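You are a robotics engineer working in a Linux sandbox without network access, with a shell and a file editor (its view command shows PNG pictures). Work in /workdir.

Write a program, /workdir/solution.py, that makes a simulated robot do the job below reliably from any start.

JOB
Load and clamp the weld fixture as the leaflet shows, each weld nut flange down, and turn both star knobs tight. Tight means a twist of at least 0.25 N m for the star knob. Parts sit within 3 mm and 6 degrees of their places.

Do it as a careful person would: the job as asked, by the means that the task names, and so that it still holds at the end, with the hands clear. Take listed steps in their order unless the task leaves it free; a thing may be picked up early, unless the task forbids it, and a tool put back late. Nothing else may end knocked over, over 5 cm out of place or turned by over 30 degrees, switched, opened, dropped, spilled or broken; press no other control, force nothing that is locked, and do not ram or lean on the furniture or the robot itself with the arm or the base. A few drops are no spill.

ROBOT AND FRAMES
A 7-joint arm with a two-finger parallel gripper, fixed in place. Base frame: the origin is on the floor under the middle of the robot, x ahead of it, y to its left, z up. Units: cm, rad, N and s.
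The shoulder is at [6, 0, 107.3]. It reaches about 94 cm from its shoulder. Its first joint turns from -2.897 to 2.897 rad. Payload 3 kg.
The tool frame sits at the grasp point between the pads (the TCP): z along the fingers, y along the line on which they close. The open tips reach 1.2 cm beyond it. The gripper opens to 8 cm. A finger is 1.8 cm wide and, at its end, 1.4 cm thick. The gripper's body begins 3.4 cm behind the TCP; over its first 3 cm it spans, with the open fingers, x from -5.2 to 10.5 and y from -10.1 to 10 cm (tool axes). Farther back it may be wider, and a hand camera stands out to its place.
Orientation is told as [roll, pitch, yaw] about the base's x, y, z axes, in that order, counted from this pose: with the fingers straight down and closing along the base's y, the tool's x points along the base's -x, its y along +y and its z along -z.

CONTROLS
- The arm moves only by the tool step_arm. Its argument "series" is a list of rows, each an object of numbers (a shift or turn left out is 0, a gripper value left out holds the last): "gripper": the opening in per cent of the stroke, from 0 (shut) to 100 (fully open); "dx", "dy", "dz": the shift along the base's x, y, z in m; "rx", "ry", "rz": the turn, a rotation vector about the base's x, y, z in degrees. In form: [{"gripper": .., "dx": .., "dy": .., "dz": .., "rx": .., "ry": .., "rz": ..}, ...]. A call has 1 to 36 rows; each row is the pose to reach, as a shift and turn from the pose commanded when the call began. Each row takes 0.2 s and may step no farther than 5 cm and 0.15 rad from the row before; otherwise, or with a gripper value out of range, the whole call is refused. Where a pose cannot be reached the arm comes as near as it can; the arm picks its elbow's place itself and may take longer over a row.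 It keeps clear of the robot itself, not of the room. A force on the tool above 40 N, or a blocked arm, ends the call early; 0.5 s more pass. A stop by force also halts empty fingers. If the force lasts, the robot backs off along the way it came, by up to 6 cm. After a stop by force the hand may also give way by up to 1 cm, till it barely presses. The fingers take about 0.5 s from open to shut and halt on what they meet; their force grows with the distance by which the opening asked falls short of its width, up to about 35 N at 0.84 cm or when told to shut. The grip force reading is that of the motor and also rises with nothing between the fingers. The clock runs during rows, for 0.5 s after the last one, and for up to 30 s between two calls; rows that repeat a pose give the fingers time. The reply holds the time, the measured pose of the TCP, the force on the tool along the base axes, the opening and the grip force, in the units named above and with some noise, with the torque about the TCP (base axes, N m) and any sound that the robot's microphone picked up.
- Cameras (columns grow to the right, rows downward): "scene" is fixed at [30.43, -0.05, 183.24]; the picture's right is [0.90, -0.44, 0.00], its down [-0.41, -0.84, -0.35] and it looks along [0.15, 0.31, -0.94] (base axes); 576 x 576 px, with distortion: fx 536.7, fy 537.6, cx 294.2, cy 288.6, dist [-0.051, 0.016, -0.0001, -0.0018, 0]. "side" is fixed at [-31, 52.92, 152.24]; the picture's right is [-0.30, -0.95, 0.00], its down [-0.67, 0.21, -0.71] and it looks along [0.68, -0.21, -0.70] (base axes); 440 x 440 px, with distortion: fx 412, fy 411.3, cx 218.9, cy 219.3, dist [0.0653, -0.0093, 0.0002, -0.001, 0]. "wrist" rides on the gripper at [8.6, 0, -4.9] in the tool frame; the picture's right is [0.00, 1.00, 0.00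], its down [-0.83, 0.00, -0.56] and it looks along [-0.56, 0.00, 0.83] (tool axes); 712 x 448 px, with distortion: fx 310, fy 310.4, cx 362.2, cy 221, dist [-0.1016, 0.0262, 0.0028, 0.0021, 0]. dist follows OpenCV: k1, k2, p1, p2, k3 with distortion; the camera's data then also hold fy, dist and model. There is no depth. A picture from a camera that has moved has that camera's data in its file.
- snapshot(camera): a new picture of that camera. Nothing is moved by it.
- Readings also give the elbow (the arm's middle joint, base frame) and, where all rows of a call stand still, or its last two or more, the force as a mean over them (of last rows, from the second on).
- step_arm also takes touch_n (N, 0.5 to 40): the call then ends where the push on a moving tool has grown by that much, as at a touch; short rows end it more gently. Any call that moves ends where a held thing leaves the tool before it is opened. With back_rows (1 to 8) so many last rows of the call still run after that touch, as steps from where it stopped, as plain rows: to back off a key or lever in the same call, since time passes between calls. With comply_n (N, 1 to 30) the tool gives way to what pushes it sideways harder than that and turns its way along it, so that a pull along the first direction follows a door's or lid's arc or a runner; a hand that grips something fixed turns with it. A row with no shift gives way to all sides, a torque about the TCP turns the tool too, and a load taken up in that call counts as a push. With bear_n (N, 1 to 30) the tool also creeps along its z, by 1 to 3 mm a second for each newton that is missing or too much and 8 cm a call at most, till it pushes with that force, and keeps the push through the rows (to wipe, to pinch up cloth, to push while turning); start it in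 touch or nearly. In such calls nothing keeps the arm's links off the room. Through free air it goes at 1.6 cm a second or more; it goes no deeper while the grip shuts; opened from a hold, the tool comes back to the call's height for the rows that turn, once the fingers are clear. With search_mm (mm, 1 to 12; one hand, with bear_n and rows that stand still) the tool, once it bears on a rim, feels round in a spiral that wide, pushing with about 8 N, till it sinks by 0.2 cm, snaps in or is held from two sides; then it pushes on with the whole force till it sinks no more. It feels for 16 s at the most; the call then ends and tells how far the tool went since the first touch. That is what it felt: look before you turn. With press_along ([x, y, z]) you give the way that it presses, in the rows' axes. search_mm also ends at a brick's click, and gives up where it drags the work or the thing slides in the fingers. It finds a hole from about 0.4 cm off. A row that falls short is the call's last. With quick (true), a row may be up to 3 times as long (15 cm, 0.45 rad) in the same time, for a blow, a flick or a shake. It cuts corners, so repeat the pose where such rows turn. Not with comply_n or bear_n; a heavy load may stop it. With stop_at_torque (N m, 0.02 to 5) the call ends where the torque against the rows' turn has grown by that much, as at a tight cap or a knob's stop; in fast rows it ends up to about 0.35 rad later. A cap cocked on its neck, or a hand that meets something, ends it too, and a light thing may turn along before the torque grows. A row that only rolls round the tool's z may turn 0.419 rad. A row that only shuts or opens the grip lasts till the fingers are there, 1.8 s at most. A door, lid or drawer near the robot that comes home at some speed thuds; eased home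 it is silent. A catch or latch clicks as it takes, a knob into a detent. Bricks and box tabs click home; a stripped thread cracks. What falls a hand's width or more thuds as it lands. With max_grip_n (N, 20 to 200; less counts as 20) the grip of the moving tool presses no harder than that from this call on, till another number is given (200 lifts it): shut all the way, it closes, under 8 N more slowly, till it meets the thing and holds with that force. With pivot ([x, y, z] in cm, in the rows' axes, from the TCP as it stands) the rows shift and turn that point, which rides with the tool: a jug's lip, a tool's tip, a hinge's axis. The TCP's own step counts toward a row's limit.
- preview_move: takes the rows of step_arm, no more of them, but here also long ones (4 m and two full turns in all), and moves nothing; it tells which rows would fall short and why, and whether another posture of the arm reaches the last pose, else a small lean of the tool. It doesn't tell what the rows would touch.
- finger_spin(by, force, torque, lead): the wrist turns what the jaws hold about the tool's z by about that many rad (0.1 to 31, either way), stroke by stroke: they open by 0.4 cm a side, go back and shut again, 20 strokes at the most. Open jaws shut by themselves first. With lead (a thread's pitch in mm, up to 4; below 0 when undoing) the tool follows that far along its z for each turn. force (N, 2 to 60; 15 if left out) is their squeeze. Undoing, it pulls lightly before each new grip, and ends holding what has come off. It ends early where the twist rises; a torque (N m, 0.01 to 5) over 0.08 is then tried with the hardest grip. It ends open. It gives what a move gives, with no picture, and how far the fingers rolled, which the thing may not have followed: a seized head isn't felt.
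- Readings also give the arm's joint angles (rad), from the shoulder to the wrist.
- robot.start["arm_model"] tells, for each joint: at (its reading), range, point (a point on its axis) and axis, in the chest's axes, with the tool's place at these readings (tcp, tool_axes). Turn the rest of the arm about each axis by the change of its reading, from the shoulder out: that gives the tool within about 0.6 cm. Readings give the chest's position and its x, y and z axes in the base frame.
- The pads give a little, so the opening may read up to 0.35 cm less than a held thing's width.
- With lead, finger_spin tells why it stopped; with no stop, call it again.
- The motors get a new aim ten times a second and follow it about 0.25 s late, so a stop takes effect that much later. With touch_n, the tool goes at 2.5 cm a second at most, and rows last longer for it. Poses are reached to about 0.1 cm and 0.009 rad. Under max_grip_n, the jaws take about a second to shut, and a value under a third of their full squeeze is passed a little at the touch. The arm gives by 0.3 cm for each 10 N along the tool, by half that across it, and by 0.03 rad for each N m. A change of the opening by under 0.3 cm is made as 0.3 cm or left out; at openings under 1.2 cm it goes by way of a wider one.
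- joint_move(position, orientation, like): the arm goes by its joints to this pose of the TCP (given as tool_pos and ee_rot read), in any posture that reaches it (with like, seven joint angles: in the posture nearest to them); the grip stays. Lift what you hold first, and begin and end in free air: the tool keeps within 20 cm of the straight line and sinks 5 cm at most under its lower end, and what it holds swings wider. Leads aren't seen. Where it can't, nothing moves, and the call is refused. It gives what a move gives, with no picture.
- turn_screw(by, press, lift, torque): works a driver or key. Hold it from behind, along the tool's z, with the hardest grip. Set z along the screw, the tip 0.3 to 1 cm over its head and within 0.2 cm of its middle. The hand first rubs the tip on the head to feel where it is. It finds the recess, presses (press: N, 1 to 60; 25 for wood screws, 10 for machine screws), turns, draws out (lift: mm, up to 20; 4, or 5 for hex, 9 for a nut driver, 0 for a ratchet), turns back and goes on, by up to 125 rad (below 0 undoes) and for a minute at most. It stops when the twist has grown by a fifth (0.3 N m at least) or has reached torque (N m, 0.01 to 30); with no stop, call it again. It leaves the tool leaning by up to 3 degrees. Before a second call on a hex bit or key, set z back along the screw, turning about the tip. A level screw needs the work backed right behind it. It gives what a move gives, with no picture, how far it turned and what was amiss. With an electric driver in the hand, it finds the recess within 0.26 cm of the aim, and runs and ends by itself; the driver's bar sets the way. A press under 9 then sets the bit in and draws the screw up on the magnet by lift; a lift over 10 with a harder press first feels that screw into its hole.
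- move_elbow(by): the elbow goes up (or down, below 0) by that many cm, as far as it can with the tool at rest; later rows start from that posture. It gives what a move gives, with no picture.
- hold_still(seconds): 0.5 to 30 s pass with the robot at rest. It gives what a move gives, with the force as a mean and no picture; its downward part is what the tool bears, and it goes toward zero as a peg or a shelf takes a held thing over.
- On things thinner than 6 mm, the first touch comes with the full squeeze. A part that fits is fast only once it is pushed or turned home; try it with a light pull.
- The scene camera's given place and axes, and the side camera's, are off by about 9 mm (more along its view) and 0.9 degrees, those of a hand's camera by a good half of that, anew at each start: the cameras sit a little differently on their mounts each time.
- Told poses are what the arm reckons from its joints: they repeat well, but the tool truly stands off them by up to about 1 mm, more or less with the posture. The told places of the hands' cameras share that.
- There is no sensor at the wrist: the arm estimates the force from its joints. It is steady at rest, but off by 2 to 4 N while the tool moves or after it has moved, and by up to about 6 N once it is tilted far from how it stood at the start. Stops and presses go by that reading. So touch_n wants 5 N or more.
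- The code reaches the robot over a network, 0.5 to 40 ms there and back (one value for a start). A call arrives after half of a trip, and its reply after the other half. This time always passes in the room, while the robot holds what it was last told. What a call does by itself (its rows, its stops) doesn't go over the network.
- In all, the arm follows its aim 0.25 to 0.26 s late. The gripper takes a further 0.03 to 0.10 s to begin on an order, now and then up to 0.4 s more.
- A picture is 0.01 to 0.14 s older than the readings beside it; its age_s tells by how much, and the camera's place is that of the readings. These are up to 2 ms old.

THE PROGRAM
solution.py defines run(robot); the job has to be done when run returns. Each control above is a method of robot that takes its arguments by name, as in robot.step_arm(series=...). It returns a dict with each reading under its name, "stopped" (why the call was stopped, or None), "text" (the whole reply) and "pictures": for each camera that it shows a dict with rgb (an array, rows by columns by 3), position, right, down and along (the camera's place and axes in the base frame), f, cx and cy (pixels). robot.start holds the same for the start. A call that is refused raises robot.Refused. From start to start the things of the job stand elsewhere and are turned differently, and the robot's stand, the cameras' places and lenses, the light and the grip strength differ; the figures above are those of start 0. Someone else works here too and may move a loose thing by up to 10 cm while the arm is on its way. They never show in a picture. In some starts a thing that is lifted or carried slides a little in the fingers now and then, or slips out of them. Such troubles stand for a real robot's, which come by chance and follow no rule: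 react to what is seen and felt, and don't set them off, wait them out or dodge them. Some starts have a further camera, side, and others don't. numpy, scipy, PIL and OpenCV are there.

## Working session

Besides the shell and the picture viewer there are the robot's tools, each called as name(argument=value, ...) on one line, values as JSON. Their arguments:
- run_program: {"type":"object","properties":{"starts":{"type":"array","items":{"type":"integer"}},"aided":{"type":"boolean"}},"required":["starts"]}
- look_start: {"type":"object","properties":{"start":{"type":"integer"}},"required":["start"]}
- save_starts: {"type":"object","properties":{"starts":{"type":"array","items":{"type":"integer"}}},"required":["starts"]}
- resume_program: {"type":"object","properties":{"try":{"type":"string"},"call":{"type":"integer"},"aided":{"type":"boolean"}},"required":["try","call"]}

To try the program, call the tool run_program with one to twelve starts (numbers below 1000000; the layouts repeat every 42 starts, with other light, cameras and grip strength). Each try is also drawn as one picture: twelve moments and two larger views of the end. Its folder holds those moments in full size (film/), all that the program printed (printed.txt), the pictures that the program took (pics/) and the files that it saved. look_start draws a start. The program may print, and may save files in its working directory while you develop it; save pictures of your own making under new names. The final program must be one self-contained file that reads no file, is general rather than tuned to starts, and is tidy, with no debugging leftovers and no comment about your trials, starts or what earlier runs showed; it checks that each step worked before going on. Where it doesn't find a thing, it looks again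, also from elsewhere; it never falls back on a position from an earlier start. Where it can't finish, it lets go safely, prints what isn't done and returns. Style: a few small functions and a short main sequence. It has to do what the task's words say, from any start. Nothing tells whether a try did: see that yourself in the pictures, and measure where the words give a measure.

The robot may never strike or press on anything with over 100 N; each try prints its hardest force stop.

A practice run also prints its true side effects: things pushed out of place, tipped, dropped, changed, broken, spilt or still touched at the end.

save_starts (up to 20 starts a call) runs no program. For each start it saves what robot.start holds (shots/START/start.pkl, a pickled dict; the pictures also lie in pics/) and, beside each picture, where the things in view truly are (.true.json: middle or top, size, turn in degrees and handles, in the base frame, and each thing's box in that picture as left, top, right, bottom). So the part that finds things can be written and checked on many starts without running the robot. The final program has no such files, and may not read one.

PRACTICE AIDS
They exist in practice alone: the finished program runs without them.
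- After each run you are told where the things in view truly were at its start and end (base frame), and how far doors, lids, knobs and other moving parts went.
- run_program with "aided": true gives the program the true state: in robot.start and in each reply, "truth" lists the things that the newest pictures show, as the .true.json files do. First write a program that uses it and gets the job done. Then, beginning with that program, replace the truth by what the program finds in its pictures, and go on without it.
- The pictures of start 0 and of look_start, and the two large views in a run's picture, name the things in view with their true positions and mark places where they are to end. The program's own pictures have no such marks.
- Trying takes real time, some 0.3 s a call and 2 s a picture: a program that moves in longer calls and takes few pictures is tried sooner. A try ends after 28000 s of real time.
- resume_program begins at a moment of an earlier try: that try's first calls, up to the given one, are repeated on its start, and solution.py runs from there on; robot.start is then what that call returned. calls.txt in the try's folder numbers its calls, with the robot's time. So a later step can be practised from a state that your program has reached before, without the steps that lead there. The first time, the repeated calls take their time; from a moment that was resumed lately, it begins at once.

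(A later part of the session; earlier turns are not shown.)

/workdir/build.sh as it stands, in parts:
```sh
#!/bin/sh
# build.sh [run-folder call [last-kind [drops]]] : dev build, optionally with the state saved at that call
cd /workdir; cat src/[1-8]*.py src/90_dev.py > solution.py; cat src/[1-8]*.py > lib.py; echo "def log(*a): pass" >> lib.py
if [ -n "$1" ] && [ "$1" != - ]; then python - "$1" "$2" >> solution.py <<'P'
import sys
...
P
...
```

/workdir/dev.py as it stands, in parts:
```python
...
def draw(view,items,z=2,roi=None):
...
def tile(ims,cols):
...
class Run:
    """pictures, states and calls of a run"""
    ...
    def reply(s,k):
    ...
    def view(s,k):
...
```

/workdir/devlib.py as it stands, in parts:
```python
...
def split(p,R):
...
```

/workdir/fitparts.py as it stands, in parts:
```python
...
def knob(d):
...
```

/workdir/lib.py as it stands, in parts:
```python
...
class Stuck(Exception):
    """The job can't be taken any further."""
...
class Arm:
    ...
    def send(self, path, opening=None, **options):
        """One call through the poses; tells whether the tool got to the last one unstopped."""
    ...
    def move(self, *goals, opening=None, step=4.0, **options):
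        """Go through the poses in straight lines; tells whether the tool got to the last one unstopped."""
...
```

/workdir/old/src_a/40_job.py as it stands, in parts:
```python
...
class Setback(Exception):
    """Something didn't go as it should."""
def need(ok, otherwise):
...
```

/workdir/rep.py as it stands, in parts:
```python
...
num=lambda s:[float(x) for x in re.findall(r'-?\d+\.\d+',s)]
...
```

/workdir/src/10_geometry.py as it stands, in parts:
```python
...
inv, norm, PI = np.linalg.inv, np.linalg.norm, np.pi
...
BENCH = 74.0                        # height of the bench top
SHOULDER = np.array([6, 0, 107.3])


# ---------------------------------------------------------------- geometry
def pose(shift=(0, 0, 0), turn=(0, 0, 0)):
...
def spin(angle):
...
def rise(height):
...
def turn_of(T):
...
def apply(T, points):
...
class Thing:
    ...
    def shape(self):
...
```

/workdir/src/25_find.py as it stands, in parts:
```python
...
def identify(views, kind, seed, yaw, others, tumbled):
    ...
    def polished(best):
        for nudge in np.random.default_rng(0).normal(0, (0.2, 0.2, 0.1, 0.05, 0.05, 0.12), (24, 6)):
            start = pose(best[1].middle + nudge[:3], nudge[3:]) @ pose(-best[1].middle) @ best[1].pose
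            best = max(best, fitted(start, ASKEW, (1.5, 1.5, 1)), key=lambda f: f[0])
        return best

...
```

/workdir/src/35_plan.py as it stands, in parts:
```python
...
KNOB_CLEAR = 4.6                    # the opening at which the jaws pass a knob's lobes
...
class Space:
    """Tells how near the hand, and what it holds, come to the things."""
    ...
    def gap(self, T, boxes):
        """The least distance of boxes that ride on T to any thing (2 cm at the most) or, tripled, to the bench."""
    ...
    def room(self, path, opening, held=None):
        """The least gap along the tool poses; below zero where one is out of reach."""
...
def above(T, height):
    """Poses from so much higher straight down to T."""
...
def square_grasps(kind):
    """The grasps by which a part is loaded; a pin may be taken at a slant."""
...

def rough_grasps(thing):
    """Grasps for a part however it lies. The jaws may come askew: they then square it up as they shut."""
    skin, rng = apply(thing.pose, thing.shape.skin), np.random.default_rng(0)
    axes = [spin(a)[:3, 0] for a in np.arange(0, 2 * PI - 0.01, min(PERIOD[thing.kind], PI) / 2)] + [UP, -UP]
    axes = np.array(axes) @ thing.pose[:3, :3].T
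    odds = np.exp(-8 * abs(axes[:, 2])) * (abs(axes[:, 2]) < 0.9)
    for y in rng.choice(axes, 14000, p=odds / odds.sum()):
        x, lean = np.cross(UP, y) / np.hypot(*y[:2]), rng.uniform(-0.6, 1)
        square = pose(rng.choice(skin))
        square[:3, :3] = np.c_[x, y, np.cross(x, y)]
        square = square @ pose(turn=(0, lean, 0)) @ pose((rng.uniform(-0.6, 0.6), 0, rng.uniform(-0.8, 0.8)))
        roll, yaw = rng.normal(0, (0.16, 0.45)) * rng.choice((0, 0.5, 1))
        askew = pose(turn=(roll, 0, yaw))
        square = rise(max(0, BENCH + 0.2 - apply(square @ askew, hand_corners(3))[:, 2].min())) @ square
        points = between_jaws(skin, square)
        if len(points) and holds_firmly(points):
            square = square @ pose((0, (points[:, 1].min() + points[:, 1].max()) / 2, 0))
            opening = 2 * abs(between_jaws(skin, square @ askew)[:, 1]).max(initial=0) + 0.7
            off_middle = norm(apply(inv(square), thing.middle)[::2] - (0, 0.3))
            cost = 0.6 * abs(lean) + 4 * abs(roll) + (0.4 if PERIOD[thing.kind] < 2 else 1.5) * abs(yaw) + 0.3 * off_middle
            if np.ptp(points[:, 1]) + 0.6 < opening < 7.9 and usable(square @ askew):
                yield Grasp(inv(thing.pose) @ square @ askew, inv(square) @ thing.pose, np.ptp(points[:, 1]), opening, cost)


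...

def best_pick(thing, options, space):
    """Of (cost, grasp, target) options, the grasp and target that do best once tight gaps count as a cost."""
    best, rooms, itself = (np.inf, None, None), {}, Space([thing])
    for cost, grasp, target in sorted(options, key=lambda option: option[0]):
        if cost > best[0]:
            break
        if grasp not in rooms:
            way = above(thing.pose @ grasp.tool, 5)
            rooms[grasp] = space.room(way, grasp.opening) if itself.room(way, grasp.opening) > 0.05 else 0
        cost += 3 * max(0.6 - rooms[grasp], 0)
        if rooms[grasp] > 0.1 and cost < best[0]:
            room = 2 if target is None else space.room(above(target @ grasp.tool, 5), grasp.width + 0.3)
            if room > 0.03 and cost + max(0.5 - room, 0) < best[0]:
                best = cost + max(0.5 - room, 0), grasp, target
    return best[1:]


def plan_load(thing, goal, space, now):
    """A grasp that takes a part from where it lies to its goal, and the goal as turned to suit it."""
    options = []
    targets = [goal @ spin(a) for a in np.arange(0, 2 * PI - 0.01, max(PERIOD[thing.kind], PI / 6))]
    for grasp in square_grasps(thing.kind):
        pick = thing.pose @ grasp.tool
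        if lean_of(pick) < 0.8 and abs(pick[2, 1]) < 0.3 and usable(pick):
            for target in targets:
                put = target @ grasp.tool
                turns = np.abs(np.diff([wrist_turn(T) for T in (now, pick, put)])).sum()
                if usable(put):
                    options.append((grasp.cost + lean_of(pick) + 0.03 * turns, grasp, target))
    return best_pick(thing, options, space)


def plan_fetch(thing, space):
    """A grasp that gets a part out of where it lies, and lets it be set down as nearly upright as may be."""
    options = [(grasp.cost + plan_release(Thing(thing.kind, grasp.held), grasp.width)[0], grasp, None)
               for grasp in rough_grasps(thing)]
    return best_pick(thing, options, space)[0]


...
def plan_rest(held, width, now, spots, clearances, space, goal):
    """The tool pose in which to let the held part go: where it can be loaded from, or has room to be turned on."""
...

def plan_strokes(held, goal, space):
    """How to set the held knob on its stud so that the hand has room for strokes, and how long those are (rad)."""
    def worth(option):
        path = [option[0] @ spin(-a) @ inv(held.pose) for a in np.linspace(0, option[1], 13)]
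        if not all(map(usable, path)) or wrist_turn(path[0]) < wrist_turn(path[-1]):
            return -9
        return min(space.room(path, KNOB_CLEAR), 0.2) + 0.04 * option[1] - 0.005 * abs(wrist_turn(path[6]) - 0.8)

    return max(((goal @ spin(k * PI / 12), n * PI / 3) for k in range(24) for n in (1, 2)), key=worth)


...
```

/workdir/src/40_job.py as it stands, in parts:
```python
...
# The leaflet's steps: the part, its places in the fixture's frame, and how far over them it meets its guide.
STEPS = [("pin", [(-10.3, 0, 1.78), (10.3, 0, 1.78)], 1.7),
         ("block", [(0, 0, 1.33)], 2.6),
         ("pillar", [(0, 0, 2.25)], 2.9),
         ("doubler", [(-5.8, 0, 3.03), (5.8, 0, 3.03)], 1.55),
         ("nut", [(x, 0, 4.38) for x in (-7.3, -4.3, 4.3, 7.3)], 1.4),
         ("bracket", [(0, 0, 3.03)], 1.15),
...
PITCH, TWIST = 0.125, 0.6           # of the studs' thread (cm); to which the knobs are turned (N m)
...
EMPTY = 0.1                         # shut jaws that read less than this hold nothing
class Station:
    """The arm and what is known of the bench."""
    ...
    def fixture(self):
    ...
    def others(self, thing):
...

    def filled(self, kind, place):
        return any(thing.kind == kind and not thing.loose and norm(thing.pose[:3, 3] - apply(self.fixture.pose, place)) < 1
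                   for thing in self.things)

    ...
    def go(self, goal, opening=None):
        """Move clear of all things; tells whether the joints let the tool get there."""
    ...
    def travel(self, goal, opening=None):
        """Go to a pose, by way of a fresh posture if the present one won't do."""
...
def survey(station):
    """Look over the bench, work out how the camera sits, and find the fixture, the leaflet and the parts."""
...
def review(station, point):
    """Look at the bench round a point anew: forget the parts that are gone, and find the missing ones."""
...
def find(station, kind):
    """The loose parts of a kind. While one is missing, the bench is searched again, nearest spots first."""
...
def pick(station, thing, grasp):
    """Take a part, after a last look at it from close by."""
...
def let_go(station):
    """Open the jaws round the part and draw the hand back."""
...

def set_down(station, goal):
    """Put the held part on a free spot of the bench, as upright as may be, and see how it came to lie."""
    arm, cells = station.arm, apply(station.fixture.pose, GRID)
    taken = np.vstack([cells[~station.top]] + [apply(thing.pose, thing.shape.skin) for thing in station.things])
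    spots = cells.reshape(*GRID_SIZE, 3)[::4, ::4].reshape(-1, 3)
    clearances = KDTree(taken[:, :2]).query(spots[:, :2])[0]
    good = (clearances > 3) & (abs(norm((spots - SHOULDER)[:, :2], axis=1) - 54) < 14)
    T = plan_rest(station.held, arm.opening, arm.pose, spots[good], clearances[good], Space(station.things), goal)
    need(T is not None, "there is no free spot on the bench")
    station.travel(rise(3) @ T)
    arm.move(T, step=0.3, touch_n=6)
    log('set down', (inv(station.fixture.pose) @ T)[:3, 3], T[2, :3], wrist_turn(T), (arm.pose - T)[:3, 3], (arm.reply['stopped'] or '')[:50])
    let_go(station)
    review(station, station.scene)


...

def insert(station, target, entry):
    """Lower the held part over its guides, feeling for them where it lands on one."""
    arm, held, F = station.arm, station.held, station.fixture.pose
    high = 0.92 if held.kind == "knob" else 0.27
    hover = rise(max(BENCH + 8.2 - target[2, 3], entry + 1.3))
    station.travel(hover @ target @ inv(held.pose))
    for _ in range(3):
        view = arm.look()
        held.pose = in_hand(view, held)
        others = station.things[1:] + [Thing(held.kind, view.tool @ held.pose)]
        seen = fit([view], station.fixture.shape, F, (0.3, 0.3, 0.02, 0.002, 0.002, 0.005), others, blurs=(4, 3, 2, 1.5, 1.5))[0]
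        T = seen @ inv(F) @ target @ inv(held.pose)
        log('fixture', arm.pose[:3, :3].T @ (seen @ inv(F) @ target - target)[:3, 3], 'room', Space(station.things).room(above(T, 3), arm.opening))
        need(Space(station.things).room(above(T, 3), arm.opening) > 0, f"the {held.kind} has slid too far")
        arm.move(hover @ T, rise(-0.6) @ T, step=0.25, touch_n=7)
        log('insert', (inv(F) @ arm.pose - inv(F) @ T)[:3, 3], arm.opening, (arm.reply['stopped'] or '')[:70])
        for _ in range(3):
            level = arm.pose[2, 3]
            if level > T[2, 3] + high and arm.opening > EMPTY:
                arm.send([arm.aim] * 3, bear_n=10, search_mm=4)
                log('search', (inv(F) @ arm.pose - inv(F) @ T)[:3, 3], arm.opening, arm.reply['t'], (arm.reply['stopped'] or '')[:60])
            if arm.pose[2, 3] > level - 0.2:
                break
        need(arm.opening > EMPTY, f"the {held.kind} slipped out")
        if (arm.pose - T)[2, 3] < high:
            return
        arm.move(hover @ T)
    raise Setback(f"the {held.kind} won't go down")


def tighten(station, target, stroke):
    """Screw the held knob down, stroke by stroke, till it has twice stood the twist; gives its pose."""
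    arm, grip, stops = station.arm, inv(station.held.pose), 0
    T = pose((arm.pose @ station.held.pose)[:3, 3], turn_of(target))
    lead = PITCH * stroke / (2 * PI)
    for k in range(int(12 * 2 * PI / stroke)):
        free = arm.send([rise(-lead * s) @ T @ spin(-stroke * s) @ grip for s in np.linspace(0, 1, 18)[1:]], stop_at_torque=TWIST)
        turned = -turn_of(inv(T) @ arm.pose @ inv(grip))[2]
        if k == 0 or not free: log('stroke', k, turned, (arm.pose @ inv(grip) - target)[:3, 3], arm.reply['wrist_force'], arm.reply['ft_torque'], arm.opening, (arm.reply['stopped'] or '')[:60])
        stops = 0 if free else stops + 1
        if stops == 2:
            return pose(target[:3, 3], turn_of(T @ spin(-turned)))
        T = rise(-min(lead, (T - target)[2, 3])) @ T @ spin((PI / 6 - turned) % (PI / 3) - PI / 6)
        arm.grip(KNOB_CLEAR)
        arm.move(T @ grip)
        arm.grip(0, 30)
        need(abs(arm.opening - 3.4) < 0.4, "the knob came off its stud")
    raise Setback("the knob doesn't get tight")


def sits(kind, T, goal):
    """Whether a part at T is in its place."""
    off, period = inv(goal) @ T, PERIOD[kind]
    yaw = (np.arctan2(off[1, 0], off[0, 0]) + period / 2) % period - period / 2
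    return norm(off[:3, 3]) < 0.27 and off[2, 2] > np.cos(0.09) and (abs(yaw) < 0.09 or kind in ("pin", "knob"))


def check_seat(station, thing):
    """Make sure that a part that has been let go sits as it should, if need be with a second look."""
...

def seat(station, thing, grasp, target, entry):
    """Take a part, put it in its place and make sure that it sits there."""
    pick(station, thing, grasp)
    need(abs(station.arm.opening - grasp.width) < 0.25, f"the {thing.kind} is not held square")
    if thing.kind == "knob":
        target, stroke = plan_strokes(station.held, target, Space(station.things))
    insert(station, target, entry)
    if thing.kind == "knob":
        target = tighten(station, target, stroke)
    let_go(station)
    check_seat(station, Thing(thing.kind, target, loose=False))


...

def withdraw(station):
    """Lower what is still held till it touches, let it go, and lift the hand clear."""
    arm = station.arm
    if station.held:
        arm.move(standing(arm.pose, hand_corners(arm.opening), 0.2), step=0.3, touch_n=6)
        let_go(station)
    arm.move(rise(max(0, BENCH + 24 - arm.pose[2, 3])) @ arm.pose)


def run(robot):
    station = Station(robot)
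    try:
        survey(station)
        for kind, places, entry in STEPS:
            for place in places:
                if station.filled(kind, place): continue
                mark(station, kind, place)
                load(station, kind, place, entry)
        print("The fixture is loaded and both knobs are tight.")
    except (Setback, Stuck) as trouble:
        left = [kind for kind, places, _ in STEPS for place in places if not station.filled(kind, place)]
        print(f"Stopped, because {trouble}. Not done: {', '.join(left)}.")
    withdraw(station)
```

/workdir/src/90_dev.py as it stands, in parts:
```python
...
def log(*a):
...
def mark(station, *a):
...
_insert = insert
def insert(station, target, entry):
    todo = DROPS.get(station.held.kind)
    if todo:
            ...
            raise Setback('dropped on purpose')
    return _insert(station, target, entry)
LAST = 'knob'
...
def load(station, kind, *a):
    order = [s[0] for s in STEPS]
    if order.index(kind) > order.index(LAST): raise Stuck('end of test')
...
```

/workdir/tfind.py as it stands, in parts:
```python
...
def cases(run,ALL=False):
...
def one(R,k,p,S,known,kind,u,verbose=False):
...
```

```bash
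cd /workdir && python - <<'E'
def sub(f,a,b):
    s=open(f).read(); assert s.count(a)==1,(f,a,s.count(a)); open(f,'w').write(s.replace(a,b))
def cut(f,a,b,new):
    s=open(f).read(); i=s.index(a); j=s.index(b,i) if b else len(s); open(f,'w').write(s[:i]+new+s[j:])
sub('src/10_geometry.py','SHOULDER = np.array([6, 0, 107.3])\n','SHOULDER = np.array([6, 0, 107.3])\nCHANCE = np.random.default_rng(0)\n')
sub('src/25_find.py','np.random.default_rng(0).normal','CHANCE.normal')
f='src/35_plan.py'
sub(f,'    skin, rng = apply(thing.pose, thing.shape.skin), np.random.default_rng(0)\n','    skin = apply(thing.pose, thing.shape.skin)\n')
s=open(f).read().replace('rng.','CHANCE.'); open(f,'w').write(s)
sub(f,'def rough_grasps(thing):','def rough_grasps(thing, play):')
sub(f,'max(initial=0) + 0.7\n','max(initial=0) + play\n')
sub(f,'if np.ptp(points[:, 1]) + 0.6 < opening','if np.ptp(points[:, 1]) + 0.8 * play < opening')
sub(f,'def best_pick(thing, options, space):','def best_pick(thing, options, space, least):')
sub(f,'if rooms[grasp] > 0.1 and','if rooms[grasp] > least and')
sub(f,'''grasp, target))
    return best_pick(thing, options, space)
''','''grasp, target))
    return best_pick(thing, options, space, 0.1)
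''')
sub(f,'def plan_fetch(thing, space):','def plan_fetch(thing, space, play):')
sub(f,'''               for grasp in rough_grasps(thing)]
    return best_pick(thing, options, space)[0]''','''               for grasp in rough_grasps(thing, play)]
    return best_pick(thing, options, space, play / 7 - 0.02)[0]''')
sub(f,'''def plan_strokes(held, goal, space):
    """How to set the held knob on its stud so that the hand has room for strokes, and how long those are (rad)."""''','''def plan_strokes(held, goal, space, ways):
    """Of so many ways round to hold a knob on its stud, the one with most room for strokes, and their length (rad)."""''')
sub(f,'((goal @ spin(k * PI / 12), n * PI / 3) for k in range(24) for n in (1, 2))','((goal @ spin(2 * PI * k / ways), n * PI / 3) for k in range(ways) for n in (1, 2))')
f='src/40_job.py'
cut(f,'STEPS = [','PITCH','''STEPS = {"pin": ([(-10.3, 0, 1.78), (10.3, 0, 1.78)], 1.7),
         "block": ([(0, 0, 1.33)], 2.6),
         "pillar": ([(0, 0, 2.25)], 2.9),
         "doubler": ([(-5.8, 0, 3.03), (5.8, 0, 3.03)], 1.55),
         "nut": ([(x, 0, 4.38) for x in (-7.3, -4.3, 4.3, 7.3)], 1.4),
         "bracket": ([(0, 0, 3.03)], 1.15),
         "cleat": ([(-5.8, -4, 2.43), (5.8, -4, 2.43)], 1.25),
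         "strap": ([(-12.8, 4.2, 4.13), (12.8, 4.2, 4.13)], 2.35),
         "knob": ([(-12.8, 4.2, 5.33), (12.8, 4.2, 5.33)], 1.15)}
PARTS = [kind for kind, (places, _) in STEPS.items() for _ in places]
''')
cut(f,'    def filled(','    def go(','''    def goals(self, kind):
        """The places for parts of a kind that are still empty."""
        seated = [thing.pose for thing in self.things if thing.kind == kind and not thing.loose]
        places = [self.fixture.pose @ pose(place) for place in STEPS[kind][0]]
        return [goal for goal in places if all(norm((goal - T)[:3, 3]) > 1 for T in seated)]

    def missing(self):
        kinds = list(PARTS)
        for thing in self.things[3:] + [self.held] * bool(self.held):
            kinds.remove(thing.kind)
        return kinds

''')
sub(f,'def set_down(station, goal):','def set_down(station):')
sub(f,'''for thing in station.things])
    spots = cells''','''for thing in station.things])
    taken = np.vstack([taken, station.scene])
    spots = cells''')
sub(f,'''    T = plan_rest(station.held, arm.opening, arm.pose, spots[good], clearances[good], Space(station.things), goal)
''','''    goal = station.goals(station.held.kind)[0]
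    T = plan_rest(station.held, arm.opening, arm.pose, spots[good], clearances[good], Space(station.things), goal)
''')
sub(f,'def insert(station, target, entry):','def insert(station, target):')
sub(f,'target[2, 3], entry + 1.3))','target[2, 3], STEPS[held.kind][1] + 1.3))')
cut(f,'def tighten(','def sits(','''def tighten(station, target, stroke):
    """Screw the held knob down, stroke by stroke, till it has twice stood the twist; lets go and gives its pose."""
    arm, grip, stops = station.arm, inv(station.held.pose), 0
    T = pose((arm.pose @ station.held.pose)[:3, 3], turn_of(target))
    lead = PITCH * stroke / (2 * PI)
    try:
        for k in range(int(12 * 2 * PI / stroke)):
            need(2.9 < arm.opening < 4.1, "the knob is not between the jaws")
            path = [rise(-lead * s) @ T @ spin(-stroke * s) @ grip for s in np.linspace(0, 1, 18)[1:]]
            stops = 0 if arm.send(path, stop_at_torque=TWIST, touch_n=15) else stops + 1
            turned = -turn_of(inv(T) @ arm.pose @ inv(grip))[2]
            if k == 0 or stops: log('stroke', k, turned, (arm.pose @ inv(grip) - target)[:3, 3], arm.reply['wrist_force'], arm.reply['ft_torque'], arm.opening, (arm.reply['stopped'] or '')[:60])
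            need(not stops or arm.reply["stopped"], "the hand can't follow the stroke")
            if stops == 2:
                return pose(target[:3, 3], turn_of(T @ spin(-turned)))
            T = rise(-min(lead, (T - target)[2, 3])) @ T @ spin((PI / 6 - turned) % (PI / 3) - PI / 6)
            arm.grip(KNOB_CLEAR)
            arm.move(T @ grip)
            arm.grip(0, 30)
        raise Setback("the knob doesn't get tight")
    finally:
        let_go(station)


''')
cut(f,'def seat(','def withdraw(','''def seat(station, thing, grasp, target):
    """Take a part, put it in its place and make sure that it sits there."""
    pick(station, thing, grasp)
    need(abs(station.arm.opening - grasp.width) < 0.25, f"the {thing.kind} is not held square")
    if thing.kind == "knob":
        target, stroke = plan_strokes(station.held, target, Space(station.things), 24)
        insert(station, target)
        target = tighten(station, target, stroke)
    else:
        insert(station, target)
        let_go(station)
    check_seat(station, Thing(thing.kind, target, loose=False))


def screw_home(station, knob, goal):
    """Take hold of a knob that is on its stud already, and turn it tight."""
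    off, held = inv(goal) @ knob.pose, Thing("knob", next(square_grasps("knob")).held)
    target, stroke = plan_strokes(held, goal @ spin(turn_of(off)[2]), Space(station.others(knob)), 6)
    T, station.scene = rise(off[2, 3]) @ target @ inv(held.pose), knob.middle
    station.travel(rise(4) @ T, KNOB_CLEAR)
    need(station.arm.move(T, step=0.5, touch_n=10), "the way down to the knob is blocked")
    station.arm.grip(0, 30)
    station.things.remove(knob)
    station.held = held
    check_seat(station, Thing("knob", tighten(station, target, stroke), loose=False))


def fetch(station, parts):
    """Move one of the parts, or else a thing that hems one in, to a free spot."""
    neighbours = [other for other in station.things if other.loose and other not in parts
                  and any(Space([other]).gap(thing.pose, thing.shape.bounds, bench=False) < 2 for thing in parts)]
    for things, play in ((parts, 0.7), (neighbours, 0.7), (parts, 0.25)):
        for thing in things:
            grasp = plan_fetch(thing, Space(station.others(thing)), play)
            if grasp:
                log('fetch', thing.kind, (inv(station.fixture.pose) @ thing.pose)[:3, 3], thing.pose[2, 2], grasp.cost, (thing.pose @ grasp.tool)[2, :3], play)
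                pick(station, thing, grasp)
                return set_down(station)
    station.things.remove(parts[0])
    station.scene = parts[0].middle
    raise Setback(f"the {parts[0].kind} is out of the hand's reach")


def advance(station, kind, goal):
    """Bring a part to its place, or else to where it can be taken for that."""
    parts = sorted(find(station, kind), key=lambda thing: norm(thing.middle - goal[:3, 3]))
    off = inv(goal) @ parts[0].pose
    if kind == "knob" and norm(off[:2, 3]) < 0.4 and off[2, 2] > 0.98:
        return screw_home(station, parts[0], goal)
    if sits(kind, parts[0].pose, goal):
        parts[0].loose = False
        return
    for thing in parts:
        grasp, target = plan_load(thing, goal, Space(station.others(thing)), station.arm.pose)
        if grasp:
            return seat(station, thing, grasp, target)
    fetch(station, parts)


def recover(station):
    """After a setback: put down what is still held, and see how things lie."""
    arm = station.arm
    if station.held:
        arm.grip(0)
        station.scene = np.r_[arm.pose[:2, 3], BENCH]
        if arm.opening < EMPTY:
            station.held = None
    arm.move(rise(max(0, BENCH + 11 - arm.pose[2, 3])) @ arm.pose)
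    if station.held:
        set_down(station)
    else:
        review(station, station.scene)


def load(station, kind):
    """Fill the next empty place for a part of this kind, setting things right after each setback."""
    goals, upset = station.goals(kind), False
    for _ in range(16):
        try:
            if upset:
                recover(station)
            upset = False
            advance(station, kind, goals[0])
        except Setback as setback:
            print(f"{kind}: {setback}")
            log('SETBACK', setback, station.arm.reply['t'], (inv(station.fixture.pose) @ station.arm.pose)[:3, 3], station.arm.opening, station.arm.reply['stopped'])
            upset = True
        if len(station.goals(kind)) < len(goals):
            return
    raise Stuck(f"a {kind} could not be loaded")


''')
cut(f,'def run(',None,'''def run(robot):
    station, left = Station(robot), list(PARTS)
    try:
        survey(station)
        left = [kind for kind in STEPS for _ in station.goals(kind)]  # DEV
        while left:
            mark(station, left[0])
            load(station, left[0])
            left.pop(0)
        print("The fixture is loaded and both knobs are tight.")
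    except (Setback, Stuck) as trouble:
        print(f"Stopped, because {trouble}. Not done: {', '.join(left)}.")
    withdraw(station)
''')
sub(f,'''    neighbours = [other for other in station.things if other.loose and other not in parts
                  and any(Space([other]).gap(thing.pose, thing.shape.bounds, bench=False) < 2 for thing in parts)]
''','''    skin = KDTree(np.vstack([apply(thing.pose, thing.shape.skin) for thing in parts]))
    neighbours = [thing for thing in station.things if thing.loose and thing not in parts
                  and skin.query(apply(thing.pose, thing.shape.skin))[0].min() < 2]
''')
f='src/90_dev.py'
s=open(f).read().replace('def insert(station, target, entry):','def insert(station, target):').replace('_insert(station, target, entry)','_insert(station, target)').replace('order = [s[0] for s in STEPS]','order = list(STEPS)'); open(f,'w').write(s)
E
./build.sh && cat > ttight.py <<'E'
from tfind import *
for r,k in (('023_start21',72),('023_start20',18)):
    for c in cases(r):
        if c[1]==k:
            views,f,L=one(*c); t=f[0]; sp=Space(c[4])
            for play in (.7,.25,.25):
                t0=time.time(); g=plan_fetch(t,sp,play); print(play,g and (g.width,g.opening,g.cost,sp.room(above(t.pose@g.tool,5),g.opening),(inv(c[4][0].pose)@t.pose@g.tool)[:3].round(2).tolist()),round(time.time()-t0))
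E
python ttight.py
```

```text
023_start21 72 nut [-10.6, -3.9, 1.9] e0.12 t175/180 [0.85] 6s
0.7 None 19
0.25 (np.float64(2.180000000000003), np.float64(2.446446396161902), np.float64(0.5720736358571273), np.float64(0.15687057856523434), [[-0.23, -0.97, -0.02, -10.76], [-0.95, 0.22, 0.22, -4.62], [-0.21, 0.07, -0.97, 2.97]]) 9
0.25 (np.float64(2.1800000000000033), np.float64(2.744154018970832), np.float64(0.5247054240515102), np.float64(0.08069090336856577), [[-0.35, -0.94, -0.0, -10.81], [-0.93, 0.34, 0.16, -4.91], [-0.15, 0.06, -0.99, 2.81]]) 9
023_start20 18 pin [-9.6, -8.5, 1.0] e0.10 t103/103 [0.75] 4s
0.7 None 12
0.25 None 11
0.25 None 11
```

```bash
cd /workdir && grep "dropped on purpose" runs/023_start21/log.txt | tail -2 | cut -c1-80; ./build.sh 023_start21 256 nut && sed -i 's/^_N\[0\] = 256/_N[0] = 263/' solution.py; grep -n -E "^26[0-6]" runs/023_start21/calls.txt | cut -c1-100; sed -n 260,268p runs/023_start21/calls.txt | cut -c1-100
```

```text
263/69 note dropped on purpose nut [-8.53 -4.17 9.75]
263/69 SETBACK dropped on purpose 637.00 [-8.57 -4.22 9.76] 8.01 None
260:260 633.7 s step_arm
261:261 634.6 s step_arm
262:262 636.1 s step_arm
263:263 637.0 s step_arm
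264:264 638.2 s step_arm
265:265 638.9 s step_arm
266:266 643.2 s step_arm
260 633.7 s step_arm
261 634.6 s step_arm
262 636.1 s step_arm
263 637.0 s step_arm
264 638.2 s step_arm
265 638.9 s step_arm
266 643.2 s step_arm
267 643.3 s snapshot
268 646.2 s step_arm
```

resume_program(try="023_start21", call=263, aided=true)

```text
start 21: the program ran to its end; ended at 947 s after 140 calls; force stops 0; side effects: none; picture: runs/025_start21/film.png
truly, at the start (base frame, cm): backing block middle [23.3, 66.6, 76.0], turned 42.0 degrees; hinge pillar middle [46.8, 24.8, 74.9], turned 112.0 degrees; door stay bracket middle [78.2, 31.0, 75.9], turned 169.0 degrees; pilot pin middle [37.4, 67.2, 77.1], turned 122.0 degrees; hinge doubler middle [9.4, 59.2, 74.7], turned 171.0 degrees; angle cleat middle [79.0, 20.8, 75.2], turned 171.0 degrees; clamp strap middle [68.0, 2.0, 74.6], turned -62.0 degrees; pilot pin middle [30.1, 56.1, 76.5], turned -170.0 degrees; hinge doubler middle [37.4, 76.8, 74.7], turned 41.0 degrees; angle cleat middle [58.6, 54.1, 75.2], turned -172.0 degrees; clamp strap middle [67.6, 30.4, 74.6], turned -109.0 degrees; weld nut middle [29.9, 68.9, 74.5], turned -159.0 degrees; weld nut middle [33.9, 39.7, 74.5], turned 45.0 degrees; weld nut middle [31.8, 35.7, 74.5], turned -2.0 degrees; weld nut middle [38.9, 42.5, 74.5], turned -53.0 degrees; star knob middle [66.2, 10.8, 75.0], turned 28.0 degrees
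truly, at the end (base frame, cm): backing block middle [50.5, 43.5, 77.4], turned 135.0 degrees; hinge pillar middle [50.6, 43.5, 77.2], turned 135.0 degrees; door stay bracket middle [78.2, 31.0, 75.9], turned 169.0 degrees; pilot pin middle [43.3, 50.7, 78.3], turned 108.0 degrees; hinge doubler middle [46.4, 47.6, 77.8], turned 135.0 degrees; angle cleat middle [79.0, 20.8, 75.2], turned 171.0 degrees; clamp strap middle [68.0, 2.0, 74.6], turned -62.0 degrees; pilot pin middle [57.8, 36.2, 78.3], turned -8.0 degrees; hinge doubler middle [54.6, 39.4, 77.8], turned -45.0 degrees; angle cleat middle [58.6, 54.1, 75.2], turned -172.0 degrees; clamp strap middle [67.6, 30.4, 74.6], turned -109.0 degrees; weld nut middle [47.5, 46.6, 79.0], turned -165.0 degrees; weld nut middle [55.7, 38.3, 79.0], turned -45.0 degrees; weld nut middle [45.3, 48.7, 79.0], turned 15.0 degrees; weld nut middle [53.6, 40.5, 79.0], turned -105.0 degrees; star knob middle [66.2, 10.8, 75.0], turned 28.0 degrees
nut: the nut is not where it was
nut: the way down to the nut is blocked
nut: the arm was stopped on its way
nut: the nut is not where it was
Stopped, because end of test. Not done: bracket, cleat, cleat, strap, strap, knob, knob.
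```

```bash
cd /workdir && python rep.py 025 | cut -c1-900; grep -E "fetch|grip|set down" runs/025*/log.txt | cut -c1-150 | head; sed -n '/^64\/21/q;p' runs/023_start20/log.txt | grep -E "=====|note|SETB" | cut -c1-100;  ./build.sh 023_start20 64 pillar
```

```text
## runs/025_start21 402/40 Stopped, because end of test. Not done: bracket, cleat, cleat, strap, 

 263/0 nut: [1]refit 0.6 s0.01; [1]! the nut is not where it was @-9,-14,6; [4]saw nut 0.81 @-11,-4,1.9 t178 m0; [4]fetch up-1.0 c0.5; [5]! the way down to the nut is blocked @-11,-5,3; [8]saw nut 0.85 @-11,-4,1.9 t177 m0; [8]fetch up-1.0 c0.6; [9]! the arm was stopped on its way @-11,-5,8; [12]saw nut 0.86 @-12,-10,0.5 t179 m0; [13]refit 0.3 s0.06; [13]! the nut is not where it was @-8,-19,7;
 327/22 nut: [28]inhand 0.33 slid [0.03, 0.02, 0.32, -0.35, 0.89];
 357/29 nut: [29]fetch up-1.0 c0.7; [33]saw nut 0.80 @-27,-13,0.9 t106 m0; [33]fetch up-0.3 c0.4;
272/4 fetch nut [-10.66 -3.97 2.37] -1.00 0.46 [-0.30 0.02 -0.95] 0.25
282/8 fetch nut [-10.66 -3.98 2.38] -1.00 0.58 [-0.18 0.06 -0.98] 0.25
286/9 grip 1.95 2.17 26.10
309/17 grip 1.65 1.72 25.90
320/20 grip 1.65 1.72 25.80
327/22 fetch nut [-7.50 -8.94 -0.01] 1.00 0.34 [-0.09 0.00 -1.00] 0.70
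331/23 grip 1.89 1.98 25.80
334/23 set down [-4.80 -13.60 1.49] [-0.10 0.00 -1.00] -0.37 [0.07 -0.01 0.01] 
349/27 grip 1.65 1.72 26.10
357/29 fetch nut [-12.28 -10.57 0.98] -1.00 0.69 [-0.31 -0.05 -0.95] 0.70
24/10 ===== pin [-10.30 0.00 1.78] t 38.90 q [0.34 0.35 -0.07 1.82 -0.11 1.19 -0.46]
31/11 note dropped on purpose pin [-12.64 -8.42 11.68]
31/11 SETBACK dropped on purpose 80.70 [-12.63 -8.39 11.70] 7.96 None
44/15 SETBACK the pin didn't come up 131.60 [-12.77 -8.27 8.48] 0.00 stopped in row 2: the held thin
```

resume_program(try="023_start20", call=64, aided=true)

```text
start 20: the program ran to its end; ended at 417 s after 92 calls; force stops 0; side effects: none; picture: runs/026_start20/film.png
truly, at the start (base frame, cm): backing block middle [26.1, 65.2, 76.0], turned 53.0 degrees; hinge pillar middle [34.1, 43.5, 74.9], turned -43.0 degrees; door stay bracket middle [70.0, 28.3, 75.9], turned 178.0 degrees; pilot pin middle [21.1, 42.5, 76.5], turned 94.0 degrees; hinge doubler middle [34.8, 76.7, 74.7], turned -138.0 degrees; angle cleat middle [57.2, 31.3, 75.2], turned -31.0 degrees; clamp strap middle [61.0, 52.4, 74.6], turned 48.0 degrees; pilot pin middle [14.8, 79.6, 76.5], turned -138.0 degrees; hinge doubler middle [2.6, 63.1, 74.7], turned -46.0 degrees; angle cleat middle [68.0, 1.9, 75.2], turned 125.0 degrees; clamp strap middle [55.5, 19.1, 74.6], turned 37.0 degrees; weld nut middle [16.0, 67.9, 74.5], turned 78.0 degrees; weld nut middle [22.5, 74.6, 74.5], turned 95.0 degrees; weld nut middle [26.7, 40.3, 74.5], turned 33.0 degrees; weld nut middle [24.1, 58.4, 74.5], turned 26.0 degrees; star knob middle [39.1, 26.5, 75.0], turned -57.0 degrees
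truly, at the end (base frame, cm): backing block middle [47.0, 47.0, 77.4], turned -45.0 degrees; hinge pillar middle [47.1, 47.0, 77.2], turned -45.0 degrees; door stay bracket middle [70.0, 28.3, 75.9], turned 178.0 degrees; pilot pin middle [54.3, 39.7, 78.3], turned 124.0 degrees; hinge doubler middle [34.8, 76.7, 74.7], turned -138.0 degrees; angle cleat middle [57.2, 31.3, 75.2], turned -31.0 degrees; clamp strap middle [61.0, 52.4, 74.6], turned 48.0 degrees; pilot pin middle [39.8, 54.3, 78.3], turned -151.0 degrees; hinge doubler middle [2.6, 63.1, 74.7], turned -46.0 degrees; angle cleat middle [68.0, 1.9, 75.2], turned 125.0 degrees; clamp strap middle [55.5, 19.1, 74.6], turned 37.0 degrees; weld nut middle [16.0, 67.9, 74.5], turned 78.0 degrees; weld nut middle [22.5, 74.6, 74.5], turned 95.0 degrees; weld nut middle [26.7, 40.3, 74.5], turned 33.0 degrees; weld nut middle [24.1, 58.4, 74.5], turned 26.0 degrees; star knob middle [39.1, 26.5, 75.0], turned -57.0 degrees
pillar: the pillar sits oddly in the hand
Stopped, because end of test. Not done: doubler, doubler, nut, nut, nut, nut, bracket, cleat, cleat, strap, strap, knob, knob.
```

```bash
cd /workdir && python rep.py 026 | cut -c1-900; grep -h inhand runs/02[46]*/log.txt | wc -l; python - <<'E'
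import glob,re,numpy as np
from rep import num
S={}
for d in sorted(glob.glob('runs/01[45]_*')+glob.glob('runs/02[046]_*')):
    for l in open(d+'/log.txt'):
        w=l.split()
        if len(w)<2: continue
        if w[1]=='=====': kind=w[2]
        if w[1] in('inhand','check','refit'):
            v=num(l); S.setdefault((w[1],kind),[]).append(max(v[3],v[8]) if w[1]=='inhand' else v[6])
for k in sorted(S): print(k,len(S[k]),np.round(np.sort(S[k])[:7],2),np.median(S[k]).round(2))
E
```

```text
## runs/026_start20 155/23 Stopped, because end of test. Not done: doubler, doubler, nut, nut, nu

 64/0 pin: [4]gone pin; [4]saw pillar 0.47 @-23,-17,0.9 t1 m0 WRONG e3.06 t0; [4]saw pin 0.68 @-6,-14,0.9 t101 m0; [4]fetch up-0.2 c1.0;
 120/14 pillar: [16]inhand 0.42 slid [0.0, -0.02, -0.01, 0.02, 0.42]; [17]inhand 0.31 slid [-0.05, -0.01, -0.0, -1.44, 0.39]; [17]! the pillar sits oddly in the hand @0,0,10; [20]saw pillar 0.58 @2,-17,1.2 t1 m0 WRONG e0.45 t4; [21]refit 0.1 s0.49; [22]inhand 0.37 slid [0.07, -0.0, -0.12, 0.35, 0.41];
124
('check', 'block') 24 [0.82 0.83 0.83 0.85 0.85 0.85 0.86] 0.89
('check', 'bracket') 22 [0.42 0.55 0.61 0.65 0.66 0.67 0.68] 0.71
('check', 'cleat') 38 [0.73 0.73 0.76 0.77 0.78 0.78 0.79] 0.84
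('check', 'doubler') 46 [0.58 0.6  0.61 0.62 0.65 0.67 0.68] 0.8
('check', 'knob') 34 [0.73 0.74 0.76 0.77 0.77 0.77 0.79] 0.84
('check', 'nut') 90 [0.7  0.72 0.72 0.72 0.72 0.72 0.73] 0.86
('check', 'pillar') 24 [0.66 0.67 0.72 0.72 0.73 0.76 0.76] 0.79
('check', 'pin') 47 [0.61 0.61 0.61 0.61 0.62 0.63 0.63] 0.7
('check', 'strap') 35 [0.77 0.79 0.81 0.82 0.83 0.83 0.83] 0.92
('inhand', 'block') 31 [0.05 0.08 0.08 0.11 0.13 0.14 0.14] 0.75
('inhand', 'bracket') 21 [0.08 0.12 0.16 0.25 0.5  0.51 0.52] 0.56
('inhand', 'cleat') 38 [0.06 0.07 0.13 0.16 0.23 0.26 0.27] 0.8
('inhand', 'doubler') 48 [0.04 0.05 0.08 0.08 0.08 0.12 0.14] 0.69
('inhand', 'knob') 34 [0.06 0.06 0.07 0.08 0.09 0.11 0.12] 0.68
('inhand', 'nut') 90 [0.05 0.07 0.07 0.08 0.08 0.08 0.09] 0.85
('inhand', 'pillar') 26 [0.08 0.11 0.11 0.13 0.39 0.41 0.42] 0.62
('inhand', 'pin') 47 [0.15 0.29 0.32 0.37 0.41 0.43 0.45] 0.73
('inhand', 'strap') 36 [0.07 0.1  0.14 0.15 0.2  0.2  0.35] 0.8
('refit', 'block') 38 [0.01 0.37 0.38 0.51 0.55 0.56 0.58] 0.74
('refit', 'bracket') 53 [0.01 0.47 0.47 0.48 0.5  0.51 0.53] 0.74
('refit', 'cleat') 90 [0.02 0.47 0.48 0.54 0.55 0.58 0.58] 0.82
('refit', 'doubler') 59 [0.04 0.52 0.53 0.54 0.57 0.58 0.6 ] 0.71
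('refit', 'knob') 49 [0.67 0.67 0.72 0.75 0.76 0.76 0.76] 0.85
('refit', 'nut') 135 [0.03 0.1  0.36 0.41 0.53 0.59 0.59] 0.8
('refit', 'pillar') 25 [0.49 0.56 0.59 0.69 0.74 0.75 0.76] 0.81
('refit', 'pin') 62 [0.42 0.49 0.5  0.51 0.52 0.55 0.6 ] 0.77
('refit', 'strap') 50 [0.85 0.86 0.86 0.88 0.88 0.9  0.9 ] 0.94
```

```bash
cd /workdir && sed -n '1,200p' runs/026_start20/log.txt | grep -E "pillar|set down|insert|search|inhand|refit|grip" | cut -c1-140 | grep -v "seed steel.*pin" | head -40; python - <<'E'
from tfind import *
R=Run('026_start20')
ims=[draw(R.view(k),[],1) for k in (2,3,4,15,16,19)]
cv2.imwrite('v/a.png',cv2.resize(tile(ims,3),None,fx=.7,fy=.7,interpolation=cv2.INTER_AREA))
E
```

```text
64/0 fetch pillar [-6.68 -11.69 -0.05] 1.00 0.53 [-0.17 -0.00 -0.99] 0.70
67/1 refit [-0.06 -0.03 0.05] [0.12 -0.21 0.17] 0.86 lean 0.17
69/1 grip 3.59 3.56 44.10
73/1 set down [-19.20 -20.00 2.89] [-0.20 0.00 -0.98] 3.49 [0.07 0.04 -0.03] 
82/4 seed steel [-22.51 -17.07 0.60] pillar 0.47 [19.04 50.05 74.94] 0.61
84/5 refit [-0.20 0.00 0.04] [0.93 0.42 -0.20] 0.77 lean 0.19
86/5 grip 1.05 1.14 44.00
89/5 set down [-27.20 -21.60 4.86] [0.99 0.00 -0.17] 1.56 [0.00 0.02 -0.03] 
99/9 refit [0.06 0.05 0.00] [0.05 0.08 0.00] 0.82 lean 0.00
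101/9 grip 1.12 1.16 43.60
104/10 inhand [-0.01 -0.03 -0.01] 0.76 [-0.03 -0.03 -0.01] -0.56 0.77 [-0.01 0.00 1.02]
105/10 insert [0.12 -0.03 1.63] 1.12 stopped in row 24: the force on the tool changed by as much as was ask
106/10 search [0.12 -0.03 -0.07] 1.12 304.40 stopped in row 3: it sank and bears again, or is held from t
111/12 refit [-0.06 -0.08 -0.09] [0.00 0.23 1.12] 0.78 lean 0.00
113/12 grip 2.98 2.96 43.60
116/13 inhand [0.04 -0.02 0.01] 0.73 [-0.00 -0.02 0.03] -1.39 0.76 [-0.00 0.00 0.65]
117/13 insert [-0.00 0.01 -0.07] 2.98 stopped in row 31: the force on the tool changed by as much as was ask
120/14 ===== pillar t 327.30 q [1.08 0.58 -0.24 1.93 0.22 0.65 -1.65]
122/15 refit [0.05 -0.10 -0.00] [0.50 0.39 -0.51] 0.56 lean 0.01
124/15 grip 3.59 3.56 44.00
127/16 inhand [0.00 -0.02 -0.01] 0.42 [0.00 -0.02 -0.01] 0.02 0.42 [0.03 0.00 0.82]
128/16 insert [-0.07 0.03 2.60] 3.59 stopped in row 17: the force on the tool changed by as much as was ask
129/16 search [-0.07 0.20 2.57] 3.59 359.30 
131/17 inhand [0.01 -0.01 0.07] 0.31 [-0.05 -0.01 -0.00] -1.44 0.39 [0.04 -0.02 0.81]
131/17 SETBACK the pillar sits oddly in the hand 360.80 [0.22 0.22 9.71] 3.59 None
135/17 set down [-1.60 -20.00 1.74] [0.00 0.00 -1.00] 2.08 [0.13 0.04 0.85] stopped in row 9: the force on the tool changed by
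144/20 seed steel [1.85 -16.99 0.60] pillar 0.58 [34.66 33.93 75.17] 0.70
146/21 refit [-0.09 -0.01 0.18] [0.13 -0.83 -0.67] 0.49 lean 0.01
148/21 grip 3.59 3.56 44.40
151/22 inhand [0.01 0.01 -0.08] 0.37 [0.07 -0.00 -0.12] 0.35 0.41 [0.05 0.00 0.82]
152/22 insert [-0.01 0.07 -0.08] 3.59 stopped in row 28: the force on the tool changed by as much as was ask
```

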